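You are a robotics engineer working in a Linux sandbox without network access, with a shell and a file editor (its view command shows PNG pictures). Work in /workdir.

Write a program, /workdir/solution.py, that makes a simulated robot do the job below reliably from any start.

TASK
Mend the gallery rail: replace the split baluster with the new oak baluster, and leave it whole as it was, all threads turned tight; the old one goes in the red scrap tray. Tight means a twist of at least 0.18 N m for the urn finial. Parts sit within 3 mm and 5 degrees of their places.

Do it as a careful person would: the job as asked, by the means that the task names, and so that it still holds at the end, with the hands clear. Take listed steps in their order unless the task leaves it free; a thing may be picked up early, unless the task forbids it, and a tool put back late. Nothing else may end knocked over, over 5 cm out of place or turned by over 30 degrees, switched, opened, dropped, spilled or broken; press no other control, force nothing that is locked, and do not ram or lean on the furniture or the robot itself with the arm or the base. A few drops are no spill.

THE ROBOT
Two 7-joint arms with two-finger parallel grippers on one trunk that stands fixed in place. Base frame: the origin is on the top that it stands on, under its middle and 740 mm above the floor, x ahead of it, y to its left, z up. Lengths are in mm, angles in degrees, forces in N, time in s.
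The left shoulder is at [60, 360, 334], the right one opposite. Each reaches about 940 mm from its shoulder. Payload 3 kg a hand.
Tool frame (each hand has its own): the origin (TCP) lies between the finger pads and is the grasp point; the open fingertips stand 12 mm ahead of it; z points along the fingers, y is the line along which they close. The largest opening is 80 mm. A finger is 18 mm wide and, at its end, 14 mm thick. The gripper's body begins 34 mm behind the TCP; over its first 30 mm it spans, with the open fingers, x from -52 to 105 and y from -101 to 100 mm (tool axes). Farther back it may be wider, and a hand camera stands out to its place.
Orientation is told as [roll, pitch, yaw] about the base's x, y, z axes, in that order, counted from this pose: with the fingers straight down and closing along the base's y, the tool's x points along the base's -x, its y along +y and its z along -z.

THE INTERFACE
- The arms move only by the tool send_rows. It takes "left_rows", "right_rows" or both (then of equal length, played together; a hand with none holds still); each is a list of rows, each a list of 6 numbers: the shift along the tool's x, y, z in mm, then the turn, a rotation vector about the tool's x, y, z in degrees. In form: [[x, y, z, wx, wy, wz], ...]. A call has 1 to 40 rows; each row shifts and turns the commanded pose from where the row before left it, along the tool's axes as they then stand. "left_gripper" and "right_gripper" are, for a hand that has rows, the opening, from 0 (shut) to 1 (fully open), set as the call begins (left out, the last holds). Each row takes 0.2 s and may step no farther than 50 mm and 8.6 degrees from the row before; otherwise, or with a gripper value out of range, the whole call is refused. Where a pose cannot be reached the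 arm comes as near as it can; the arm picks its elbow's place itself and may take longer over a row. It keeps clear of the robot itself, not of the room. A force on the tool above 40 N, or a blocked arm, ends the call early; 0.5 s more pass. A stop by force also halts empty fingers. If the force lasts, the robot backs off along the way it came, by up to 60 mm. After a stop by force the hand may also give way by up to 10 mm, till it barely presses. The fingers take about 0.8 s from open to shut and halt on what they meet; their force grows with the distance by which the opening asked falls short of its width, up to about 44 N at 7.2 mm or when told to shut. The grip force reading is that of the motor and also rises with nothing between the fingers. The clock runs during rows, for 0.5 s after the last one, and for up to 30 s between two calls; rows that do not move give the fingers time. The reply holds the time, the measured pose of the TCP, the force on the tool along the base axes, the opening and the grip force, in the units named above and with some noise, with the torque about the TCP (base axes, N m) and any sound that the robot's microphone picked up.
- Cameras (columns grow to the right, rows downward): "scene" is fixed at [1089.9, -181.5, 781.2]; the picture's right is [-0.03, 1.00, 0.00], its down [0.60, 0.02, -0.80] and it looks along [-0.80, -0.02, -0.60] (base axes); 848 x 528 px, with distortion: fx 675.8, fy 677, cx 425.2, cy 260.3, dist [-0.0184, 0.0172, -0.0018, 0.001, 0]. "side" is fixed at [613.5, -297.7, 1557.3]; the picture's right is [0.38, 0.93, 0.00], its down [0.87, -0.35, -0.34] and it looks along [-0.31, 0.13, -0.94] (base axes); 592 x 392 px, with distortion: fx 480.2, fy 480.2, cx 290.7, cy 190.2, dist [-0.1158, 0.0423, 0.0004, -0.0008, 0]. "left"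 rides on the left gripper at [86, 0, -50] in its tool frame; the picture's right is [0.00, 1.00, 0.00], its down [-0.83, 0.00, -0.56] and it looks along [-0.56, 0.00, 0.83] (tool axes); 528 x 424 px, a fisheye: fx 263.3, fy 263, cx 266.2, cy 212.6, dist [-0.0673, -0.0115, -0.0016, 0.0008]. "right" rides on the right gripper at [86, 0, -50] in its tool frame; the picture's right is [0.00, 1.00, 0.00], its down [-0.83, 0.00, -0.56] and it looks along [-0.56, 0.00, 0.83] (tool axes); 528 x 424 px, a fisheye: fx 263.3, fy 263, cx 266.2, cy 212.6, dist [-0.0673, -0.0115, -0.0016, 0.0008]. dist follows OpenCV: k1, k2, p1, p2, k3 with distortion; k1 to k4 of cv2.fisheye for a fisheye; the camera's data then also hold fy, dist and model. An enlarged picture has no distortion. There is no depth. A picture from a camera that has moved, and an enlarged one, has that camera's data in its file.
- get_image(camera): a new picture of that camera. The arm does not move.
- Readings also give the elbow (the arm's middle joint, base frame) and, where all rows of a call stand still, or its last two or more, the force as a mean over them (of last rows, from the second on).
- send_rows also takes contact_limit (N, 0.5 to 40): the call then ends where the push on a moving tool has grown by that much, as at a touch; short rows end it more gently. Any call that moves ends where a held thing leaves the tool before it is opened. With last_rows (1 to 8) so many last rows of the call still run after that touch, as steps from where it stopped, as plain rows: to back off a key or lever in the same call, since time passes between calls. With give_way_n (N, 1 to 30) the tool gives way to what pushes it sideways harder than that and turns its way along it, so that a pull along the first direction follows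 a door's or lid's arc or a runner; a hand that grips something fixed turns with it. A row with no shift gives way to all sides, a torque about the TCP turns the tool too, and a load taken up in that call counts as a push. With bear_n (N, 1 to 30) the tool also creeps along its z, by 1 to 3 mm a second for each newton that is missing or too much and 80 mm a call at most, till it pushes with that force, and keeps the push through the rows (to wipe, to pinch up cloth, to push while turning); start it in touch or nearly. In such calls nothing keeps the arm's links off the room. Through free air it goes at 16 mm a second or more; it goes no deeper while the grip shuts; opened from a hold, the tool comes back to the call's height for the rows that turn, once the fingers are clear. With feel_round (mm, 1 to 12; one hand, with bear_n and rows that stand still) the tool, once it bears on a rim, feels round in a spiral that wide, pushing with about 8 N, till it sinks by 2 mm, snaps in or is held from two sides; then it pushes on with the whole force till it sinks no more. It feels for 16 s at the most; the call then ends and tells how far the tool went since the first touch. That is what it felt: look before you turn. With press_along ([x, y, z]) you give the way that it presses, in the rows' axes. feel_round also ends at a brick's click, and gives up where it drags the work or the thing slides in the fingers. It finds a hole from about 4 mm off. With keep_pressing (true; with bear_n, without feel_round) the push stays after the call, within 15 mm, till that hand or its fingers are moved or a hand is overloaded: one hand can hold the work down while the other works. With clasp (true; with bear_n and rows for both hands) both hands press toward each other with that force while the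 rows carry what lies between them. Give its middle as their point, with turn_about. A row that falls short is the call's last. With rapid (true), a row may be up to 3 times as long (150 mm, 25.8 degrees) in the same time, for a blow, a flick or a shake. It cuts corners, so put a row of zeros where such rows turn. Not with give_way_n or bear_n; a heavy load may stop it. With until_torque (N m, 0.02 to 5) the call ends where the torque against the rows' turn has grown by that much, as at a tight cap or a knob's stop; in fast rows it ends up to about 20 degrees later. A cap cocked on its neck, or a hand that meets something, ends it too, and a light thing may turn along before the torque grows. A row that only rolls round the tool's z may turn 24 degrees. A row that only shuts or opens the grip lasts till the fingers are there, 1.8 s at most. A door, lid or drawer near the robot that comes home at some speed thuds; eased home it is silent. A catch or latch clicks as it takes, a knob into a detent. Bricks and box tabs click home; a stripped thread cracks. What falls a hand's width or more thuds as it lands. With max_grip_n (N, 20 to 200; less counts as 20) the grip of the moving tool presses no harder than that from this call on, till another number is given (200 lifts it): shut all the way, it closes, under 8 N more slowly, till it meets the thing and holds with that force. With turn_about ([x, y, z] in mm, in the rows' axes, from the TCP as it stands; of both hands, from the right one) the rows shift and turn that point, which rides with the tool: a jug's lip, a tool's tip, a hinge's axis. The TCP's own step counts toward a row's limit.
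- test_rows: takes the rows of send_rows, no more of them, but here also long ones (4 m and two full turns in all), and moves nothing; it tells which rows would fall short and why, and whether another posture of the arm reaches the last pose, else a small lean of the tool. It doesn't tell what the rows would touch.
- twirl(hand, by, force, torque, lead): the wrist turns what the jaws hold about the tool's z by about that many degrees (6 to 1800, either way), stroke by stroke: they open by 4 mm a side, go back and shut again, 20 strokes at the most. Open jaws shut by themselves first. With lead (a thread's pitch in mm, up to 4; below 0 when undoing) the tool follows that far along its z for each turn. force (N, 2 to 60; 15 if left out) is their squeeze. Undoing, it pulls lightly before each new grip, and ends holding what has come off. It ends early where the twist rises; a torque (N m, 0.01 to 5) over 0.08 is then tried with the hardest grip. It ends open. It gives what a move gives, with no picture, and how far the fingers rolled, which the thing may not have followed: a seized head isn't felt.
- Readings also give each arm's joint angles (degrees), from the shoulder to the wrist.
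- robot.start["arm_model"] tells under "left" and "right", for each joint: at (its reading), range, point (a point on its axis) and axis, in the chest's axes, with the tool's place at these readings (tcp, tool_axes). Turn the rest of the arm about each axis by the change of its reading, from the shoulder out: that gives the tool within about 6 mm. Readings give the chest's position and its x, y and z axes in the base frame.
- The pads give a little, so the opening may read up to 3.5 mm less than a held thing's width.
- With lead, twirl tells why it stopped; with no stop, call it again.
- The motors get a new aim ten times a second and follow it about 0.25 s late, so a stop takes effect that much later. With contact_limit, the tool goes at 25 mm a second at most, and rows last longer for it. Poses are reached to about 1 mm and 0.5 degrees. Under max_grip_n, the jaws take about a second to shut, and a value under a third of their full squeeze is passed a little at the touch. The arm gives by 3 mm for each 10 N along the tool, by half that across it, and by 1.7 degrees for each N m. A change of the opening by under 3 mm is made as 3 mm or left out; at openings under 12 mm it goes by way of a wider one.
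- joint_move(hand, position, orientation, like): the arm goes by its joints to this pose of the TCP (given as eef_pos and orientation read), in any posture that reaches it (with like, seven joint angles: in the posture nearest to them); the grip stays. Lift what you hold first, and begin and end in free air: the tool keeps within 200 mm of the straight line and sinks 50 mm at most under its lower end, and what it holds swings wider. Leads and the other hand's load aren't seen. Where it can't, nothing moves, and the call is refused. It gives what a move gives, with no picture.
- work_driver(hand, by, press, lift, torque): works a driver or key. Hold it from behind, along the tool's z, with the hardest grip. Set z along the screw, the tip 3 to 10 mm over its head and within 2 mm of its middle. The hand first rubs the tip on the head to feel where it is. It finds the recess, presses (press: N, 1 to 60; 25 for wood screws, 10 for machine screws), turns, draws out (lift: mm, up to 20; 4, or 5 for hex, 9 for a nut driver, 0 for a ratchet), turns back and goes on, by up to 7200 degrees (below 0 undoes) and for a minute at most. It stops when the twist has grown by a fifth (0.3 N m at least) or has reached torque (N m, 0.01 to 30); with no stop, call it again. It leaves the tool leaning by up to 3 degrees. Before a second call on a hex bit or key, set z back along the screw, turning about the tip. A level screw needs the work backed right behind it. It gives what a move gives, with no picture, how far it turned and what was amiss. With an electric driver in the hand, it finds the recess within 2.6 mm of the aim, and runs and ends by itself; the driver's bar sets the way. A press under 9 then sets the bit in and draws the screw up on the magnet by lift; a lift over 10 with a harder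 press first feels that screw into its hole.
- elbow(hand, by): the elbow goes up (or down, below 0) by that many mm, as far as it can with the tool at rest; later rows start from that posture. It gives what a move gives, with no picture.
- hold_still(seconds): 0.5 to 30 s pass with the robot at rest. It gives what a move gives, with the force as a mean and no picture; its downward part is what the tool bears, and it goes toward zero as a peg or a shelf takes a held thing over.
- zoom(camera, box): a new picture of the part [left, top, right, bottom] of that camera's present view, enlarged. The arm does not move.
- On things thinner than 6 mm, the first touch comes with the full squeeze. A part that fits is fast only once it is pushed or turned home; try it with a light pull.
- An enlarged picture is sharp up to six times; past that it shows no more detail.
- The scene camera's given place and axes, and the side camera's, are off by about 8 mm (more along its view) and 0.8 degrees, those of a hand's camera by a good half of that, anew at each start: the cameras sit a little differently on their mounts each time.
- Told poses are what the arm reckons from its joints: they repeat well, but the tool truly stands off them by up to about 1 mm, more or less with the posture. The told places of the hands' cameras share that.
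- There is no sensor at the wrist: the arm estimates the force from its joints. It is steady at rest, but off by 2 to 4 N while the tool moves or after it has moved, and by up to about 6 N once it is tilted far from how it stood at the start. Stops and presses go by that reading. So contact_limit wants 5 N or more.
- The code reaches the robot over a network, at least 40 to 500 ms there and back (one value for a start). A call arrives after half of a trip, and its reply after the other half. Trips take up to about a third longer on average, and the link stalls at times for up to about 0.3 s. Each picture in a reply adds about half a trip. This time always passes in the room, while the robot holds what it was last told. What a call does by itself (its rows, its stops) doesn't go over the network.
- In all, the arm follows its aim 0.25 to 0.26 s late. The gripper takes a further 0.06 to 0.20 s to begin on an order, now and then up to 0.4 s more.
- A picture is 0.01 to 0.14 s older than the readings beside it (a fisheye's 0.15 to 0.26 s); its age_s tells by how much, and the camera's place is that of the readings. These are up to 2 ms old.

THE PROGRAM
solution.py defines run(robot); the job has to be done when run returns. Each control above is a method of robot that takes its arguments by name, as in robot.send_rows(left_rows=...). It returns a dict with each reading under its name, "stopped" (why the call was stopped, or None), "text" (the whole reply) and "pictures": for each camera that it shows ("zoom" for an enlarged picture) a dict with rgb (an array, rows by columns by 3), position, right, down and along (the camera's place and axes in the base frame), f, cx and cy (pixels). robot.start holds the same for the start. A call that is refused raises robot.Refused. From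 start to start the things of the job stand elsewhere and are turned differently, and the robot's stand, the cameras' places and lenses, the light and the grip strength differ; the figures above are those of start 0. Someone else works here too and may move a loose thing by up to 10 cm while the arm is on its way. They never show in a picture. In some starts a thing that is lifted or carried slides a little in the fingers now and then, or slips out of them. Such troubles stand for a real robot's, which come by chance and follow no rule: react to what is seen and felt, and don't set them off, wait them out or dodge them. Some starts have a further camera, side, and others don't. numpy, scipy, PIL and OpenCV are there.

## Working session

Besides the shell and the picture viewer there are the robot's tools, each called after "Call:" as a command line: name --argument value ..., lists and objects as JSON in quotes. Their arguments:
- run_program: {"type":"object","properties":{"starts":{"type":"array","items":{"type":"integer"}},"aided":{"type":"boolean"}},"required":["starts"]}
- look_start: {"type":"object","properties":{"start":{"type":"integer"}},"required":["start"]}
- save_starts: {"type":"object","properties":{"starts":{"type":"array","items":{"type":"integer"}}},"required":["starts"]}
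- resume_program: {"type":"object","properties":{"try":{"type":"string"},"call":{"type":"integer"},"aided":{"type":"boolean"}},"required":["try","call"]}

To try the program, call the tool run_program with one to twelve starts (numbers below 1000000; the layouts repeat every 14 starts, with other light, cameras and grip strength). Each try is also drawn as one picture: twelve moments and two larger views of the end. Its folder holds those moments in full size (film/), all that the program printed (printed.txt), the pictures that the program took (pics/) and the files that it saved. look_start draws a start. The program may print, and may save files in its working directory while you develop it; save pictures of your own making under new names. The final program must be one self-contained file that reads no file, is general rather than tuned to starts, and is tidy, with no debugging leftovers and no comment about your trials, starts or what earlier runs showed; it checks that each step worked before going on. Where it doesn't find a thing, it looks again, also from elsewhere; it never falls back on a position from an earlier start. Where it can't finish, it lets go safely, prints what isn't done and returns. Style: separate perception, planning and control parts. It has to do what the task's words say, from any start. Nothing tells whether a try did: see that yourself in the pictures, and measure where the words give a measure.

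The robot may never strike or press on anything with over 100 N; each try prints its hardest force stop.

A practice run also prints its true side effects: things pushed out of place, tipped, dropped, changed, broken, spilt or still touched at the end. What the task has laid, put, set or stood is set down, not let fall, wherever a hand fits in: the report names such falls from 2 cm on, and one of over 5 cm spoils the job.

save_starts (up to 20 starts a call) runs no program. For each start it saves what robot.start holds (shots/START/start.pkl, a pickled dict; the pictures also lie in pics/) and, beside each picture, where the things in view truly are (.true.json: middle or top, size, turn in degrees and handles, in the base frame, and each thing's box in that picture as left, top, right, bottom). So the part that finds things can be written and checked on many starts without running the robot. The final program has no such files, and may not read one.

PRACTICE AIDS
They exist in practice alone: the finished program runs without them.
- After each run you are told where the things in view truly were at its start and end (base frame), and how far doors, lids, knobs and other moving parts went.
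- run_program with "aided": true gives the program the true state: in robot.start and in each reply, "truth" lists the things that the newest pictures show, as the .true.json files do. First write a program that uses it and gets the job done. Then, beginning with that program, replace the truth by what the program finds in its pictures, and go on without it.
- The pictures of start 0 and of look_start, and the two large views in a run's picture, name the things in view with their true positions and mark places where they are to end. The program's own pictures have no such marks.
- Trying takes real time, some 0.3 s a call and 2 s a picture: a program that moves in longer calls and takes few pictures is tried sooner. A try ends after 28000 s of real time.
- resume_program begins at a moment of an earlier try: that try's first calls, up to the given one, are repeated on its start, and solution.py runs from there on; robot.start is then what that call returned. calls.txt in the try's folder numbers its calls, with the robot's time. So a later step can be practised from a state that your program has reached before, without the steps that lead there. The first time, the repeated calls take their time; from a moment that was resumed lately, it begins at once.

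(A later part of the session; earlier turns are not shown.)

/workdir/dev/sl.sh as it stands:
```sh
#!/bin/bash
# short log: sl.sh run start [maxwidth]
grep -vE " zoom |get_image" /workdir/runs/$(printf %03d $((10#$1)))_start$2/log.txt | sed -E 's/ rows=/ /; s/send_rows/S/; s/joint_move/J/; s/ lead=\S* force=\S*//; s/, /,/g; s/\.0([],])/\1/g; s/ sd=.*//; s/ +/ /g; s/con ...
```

```bash
cd /workdir; sed -E "s/'truth.*//" runs/024_start5/printed.txt | cut -c1-900; dev/sl.sh 24 5 170 | sed -E 's/TRUTH.*(urnfinia\[3[0-9],\S+).*/T \1/; s/ p=\S+//' | grep -v TRUTH | cut -c1-150
```

```text
{'stopped': None, 'text': 'left hand would fall short: row 27, 28, 29, 30 (row 27: joint 2, 7 at its end (1 is at the shoulder); short by 1.0 mm and 3.0 degrees; another posture of the arm reaches the last pose)', 'left hand would fall short': 'row 27, 28, 29, 30 (row 27: joint 2, 7 at its end (1 is at the shoulder); short by 1.0 mm and 3.0 degrees; another posture of the arm reaches the last pose)', 
{'stopped': None, 'text': 'every row is in reach', 'every row is in reach': '', 
{'stopped': None, 'text': 'every row is in reach', 'every row is in reach': '', 
#1 32s S l 4:[0,0,0,0,0,-24] gripper=0.0 t=142.3 o=[0,-0.1,168.2] F=[0.2,-0.2,2.8] M=[-0.1,0.05,-0.23] w=33.7/25.1
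#2 33s S l 3:[0,0,0,0,0,24] gripper=0.6 t=143.9 o=[0.1,0,143.6] F=[-0.6,-0.1,1.5] M=[0.05,-0.07,-0.09] w=47.9/0.0
#4 35s S l 4:[0,0,0,0,0,-24] gripper=0.0 t=145.8 o=[0,0,168.3] F=[0.5,0.6,2.4] M=[-0.13,0.12,-0.14] w=33.7/24.8
#5 35s S l 3:[0,0,0,0,0,24] gripper=0.6 t=147.2 o=[0,0.2,143.8] F=[-0.3,-0.5,1.6] M=[0,0.21,-0.21] w=47.9/0.1
 T urnfinia[38,-184,210]/103/0
#7 37s S l 4:[0,0,0,0,0,-24] gripper=0.0 t=149.0 o=[0,0.1,168.1] F=[0.4,0.8,0.9] M=[0.06,0.11,0.02] w=34.0/24.7
#8 37s S l 3:[0,0,0,0,0,24] gripper=0.6 t=150.4 o=[0.1,0.3,143.7] F=[-0.2,0.6,1.1] M=[-0.05,0.18,-0.07] w=47.9/0.0
#10 39s S l 3:[0,0,0,0,0,-24] gripper=0.0 t=152.0 o=[-0.2,-0.2,168.3] F=[0.1,4.3,2.3] M=[-0.14,0.21,-0.16] w=34.0/25.3
#11 40s S l 3:[0,0,0,0,0,24] gripper=0.6 t=153.8 o=[-0.2,-0.1,143.8] F=[1,0.8,2.1] M=[-0.13,0.11,-0.11] w=48.2/0.2
 T urnfinia[38,-184,210]/151/0
#13 41s S l 3:[0,0,0,0,0,-24] gripper=0.0 t=155.6 o=[-0.3,-0.1,168] F=[-0.1,0.3,1.9] M=[-0.03,0.05,0.01] w=34.3/24.3
#14 42s S l 3:[0,0,0,0,0,24] gripper=0.6 t=157.1 o=[-0.2,0,144] F=[-0.7,-0.1,1.9] M=[-0.1,0.12,-0.13] w=48.2/0.0
 T urnfinia[38,-184,210]/175/0
#16 43s S l 3:[0,0,0,0,0,-24] gripper=0.0 t=158.7 o=[-0.2,-0.1,168.3] F=[-1.4,1.2,0.5] M=[-0.18,0.11,-0.09] w=34.3/24.1
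#17 44s S l 3:[0,0,0,0,0,24] gripper=0.6 t=160.1 o=[-0.1,0,143.9] F=[0.1,0.2,0.6] M=[-0.1,0.15,0.01] w=48.2/0.0
 T urnfinia[38,-184,210]/-161/0
#19 47s twirl l by=24 torque=0.3 t=165.8 o=[-0.1,0,120.2] F=[-0.4,0,0.3] M=[-0.04,0.1,-0.18] w=52.1/0.1
 >> fingers rolled: 24.0 | strokes: 1
#21 48s S l 2:[0,0,0,0,0,-24] t=167.0 o=[-0.1,-0.2,144.3] F=[-0.6,0.3,0.7] M=[-0.02,0.09,-0.16] w=52.1/0.1
#22 51s twirl l by=24 torque=0.3 t=172.5 o=[-0.1,-0.2,119.9] F=[0.5,1.8,1.3] M=[-0.1,0.17,-0.12] w=52.1/0.0
 >> fingers rolled: 24.0 | strokes: 1
#24 52s S l 2:[0,0,0,0,0,-24] t=173.7 o=[0.2,0,144.3] F=[0.1,-0.6,-0.2] M=[-0.09,0.13,-0.13] w=52.1/0.0
#25 55s twirl l by=24 torque=0.3 t=178.9 o=[0.2,0.1,119.9] F=[-0.6,0.1,0.4] M=[-0.07,0.05,-0.17] w=52.1/0.1
 >> fingers rolled: 24.0 | strokes: 1
#27 55s S l 2:[0,0,0,0,0,-24] t=180.1 o=[0.2,-0.1,144.4] F=[0.2,-1,-0.2] M=[0.1,0.19,-0.11] w=52.1/0.0
#28 59s twirl l by=24 torque=0.3 t=185.6 o=[0.3,-0.1,120] F=[-0.1,-0.3,0.6] M=[-0.03,0.23,-0.11] w=52.1/0.1
 >> fingers rolled: 24.0 | strokes: 1
 T urnfinia[38,-184,210]/102/0
#30 60s S l 2:[0,0,0,0,0,-24] t=187.0 o=[0.2,-0.2,144.1] F=[-0.8,-0.3,-1] M=[0.1,0.17,-0.24] w=52.1/0.1
#31 63s twirl l by=24 torque=0.3 t=192.5 o=[0.3,-0.1,120.1] F=[-0.6,-0.4,1] M=[0.1,-0.07,-0.14] w=52.1/0.1
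 >> fingers rolled: 24.0 | strokes: 1
 T urnfinia[38,-184,210]/78/0
#33 64s S l 2:[0,0,0,0,0,-24] t=193.8 o=[0.1,-0.2,144.4] F=[-0.3,-0.1,0.1] M=[0.05,0.12,-0.16] w=52.1/0.0
#34 67s twirl l by=24 torque=0.3 t=199.4 o=[0,-0.1,120] F=[-0.2,0.2,0.1] M=[0.13,0.12,-0.08] w=51.8/0.1
 >> fingers rolled: 24.0 | strokes: 1
 T urnfinia[38,-184,209]/54/0
#36 68s S l 2:[0,0,0,0,0,-24] t=200.6 o=[-0.1,-0.3,144.4] F=[0.6,0.3,0.3] M=[-0.1,0.33,0.02] w=51.8/0.1
#37 75s twirl l by=24 torque=0.3 t=213.5 o=[-0.1,-0.1,123.4] F=[0.3,0,0.9] M=[0.03,0.18,-0.21] w=51.8/0.1
 >> fingers rolled: 14.0 | strokes: 2 | stopped: the twist at the wrist rose to the torque asked for
 T urnfinia[38,-184,209]/33/0
#39 76s S l 2:[0,0,0,0,0,-24] t=214.7 o=[-0.2,-0.3,147.8] F=[-0.1,-0.1,0.5] M=[0.13,0.31,-0.22] w=51.8/0.0
#40 83s twirl l by=24 torque=0.3 t=227.0 o=[-0.2,-0.3,147.1] F=[0,0.3,1.2] M=[-0.02,0.16,-0.09] w=51.8/0.0
 >> fingers rolled: 1.0 | strokes: 2 | stopped: the twist at the wrist rose to the torque asked for
 T urnfinia[38,-183,209]/34/0
#42 84s S l 2:[0,0,0,0,0,-24] t=228.2 o=[-0.3,-0.4,171.4] F=[-0.2,0.2,0.4] M=[-0.11,0.14,-0.17] w=51.8/0.1
#43 90s twirl l by=24 torque=0.3 t=240.6 o=[-0.3,-0.3,170] F=[0.3,-0.8,0.6] M=[-0.02,0.09,-0.24] w=51.8/0.0
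 >> fingers rolled: 1.0 | strokes: 2 | stopped: the twist at the wrist rose to the torque asked for
 T urnfinia[37,-184,209]/35/0
#45 92s S l 2:[0,0,0,0,0,-24] t=241.8 o=[-0.4,-0.4,-165.4] F=[-0.4,0.5,0.2] M=[0.03,0.23,-0.3] w=51.8/0.0
#46 92s S l 2:[0,0,0,0,0,0] gripper=0.0 max_grip_n=200 t=243.0 o=[-0.4,-0.4,-165.8] F=[-1.1,2.5,0.4] M=[0.07,0.08,-0.27] w=34.0/25.9
#47 93s S l 3:[0,0,0,0,0,3] t=244.2 o=[-0.3,-0.4,-168.1] F=[0.5,2.5,0.6] M=[-0.12,0.18,0.24] w=34.0/25.0
#48 95s S l 3:[0,0,0,0,0,3] t=245.6 o=[-0.3,-0.4,-171.5] F=[-0.2,1.7,-0.5] M=[-0.07,0.11,0.18] w=34.0/25.0
#49 96s S l 3:[0,0,0,0,0,3] t=246.8 o=[-0.4,-0.4,-174.2] F=[-1.1,0.8,0.2] M=[-0.15,0.16,0.35] w=34.0/25.0
#50 97s S l 3:[0,0,0,0,0,3] t=248.0 o=[-0.3,-0.3,-177.1] F=[-1,0.7,0.5] M=[-0.05,0.19,0.26] w=34.0/25.1
#51 99s S l 3:[0,0,0,0,0,3] t=250.0 o=[-0.5,-0.4,179.6] F=[-1.7,1.2,-0.1] M=[-0.07,0.2,0.17] w=34.0/25.4
#52 100s S l 3:[0,0,0,0,0,3] t=251.2 o=[-0.5,-0.3,177.1] F=[-2,-0.9,-0.2] M=[-0.25,0,0.39] w=34.0/25.1
#53 101s S l 3:[0,0,0,0,0,3] t=252.4 o=[-0.5,-0.2,173.9] F=[-1.6,2.3,-0.2] M=[-0.06,0.07,0.26] w=34.3/25.3
#54 102s S l 3:[0,0,0,0,0,3] t=253.6 o=[-0.4,-0.1,170.8] F=[-1.1,3.3,-0.2] M=[-0.15,-0.05,0.17] w=34.3/25.2
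 T urnfinia[37,-184,210]/22/0
```

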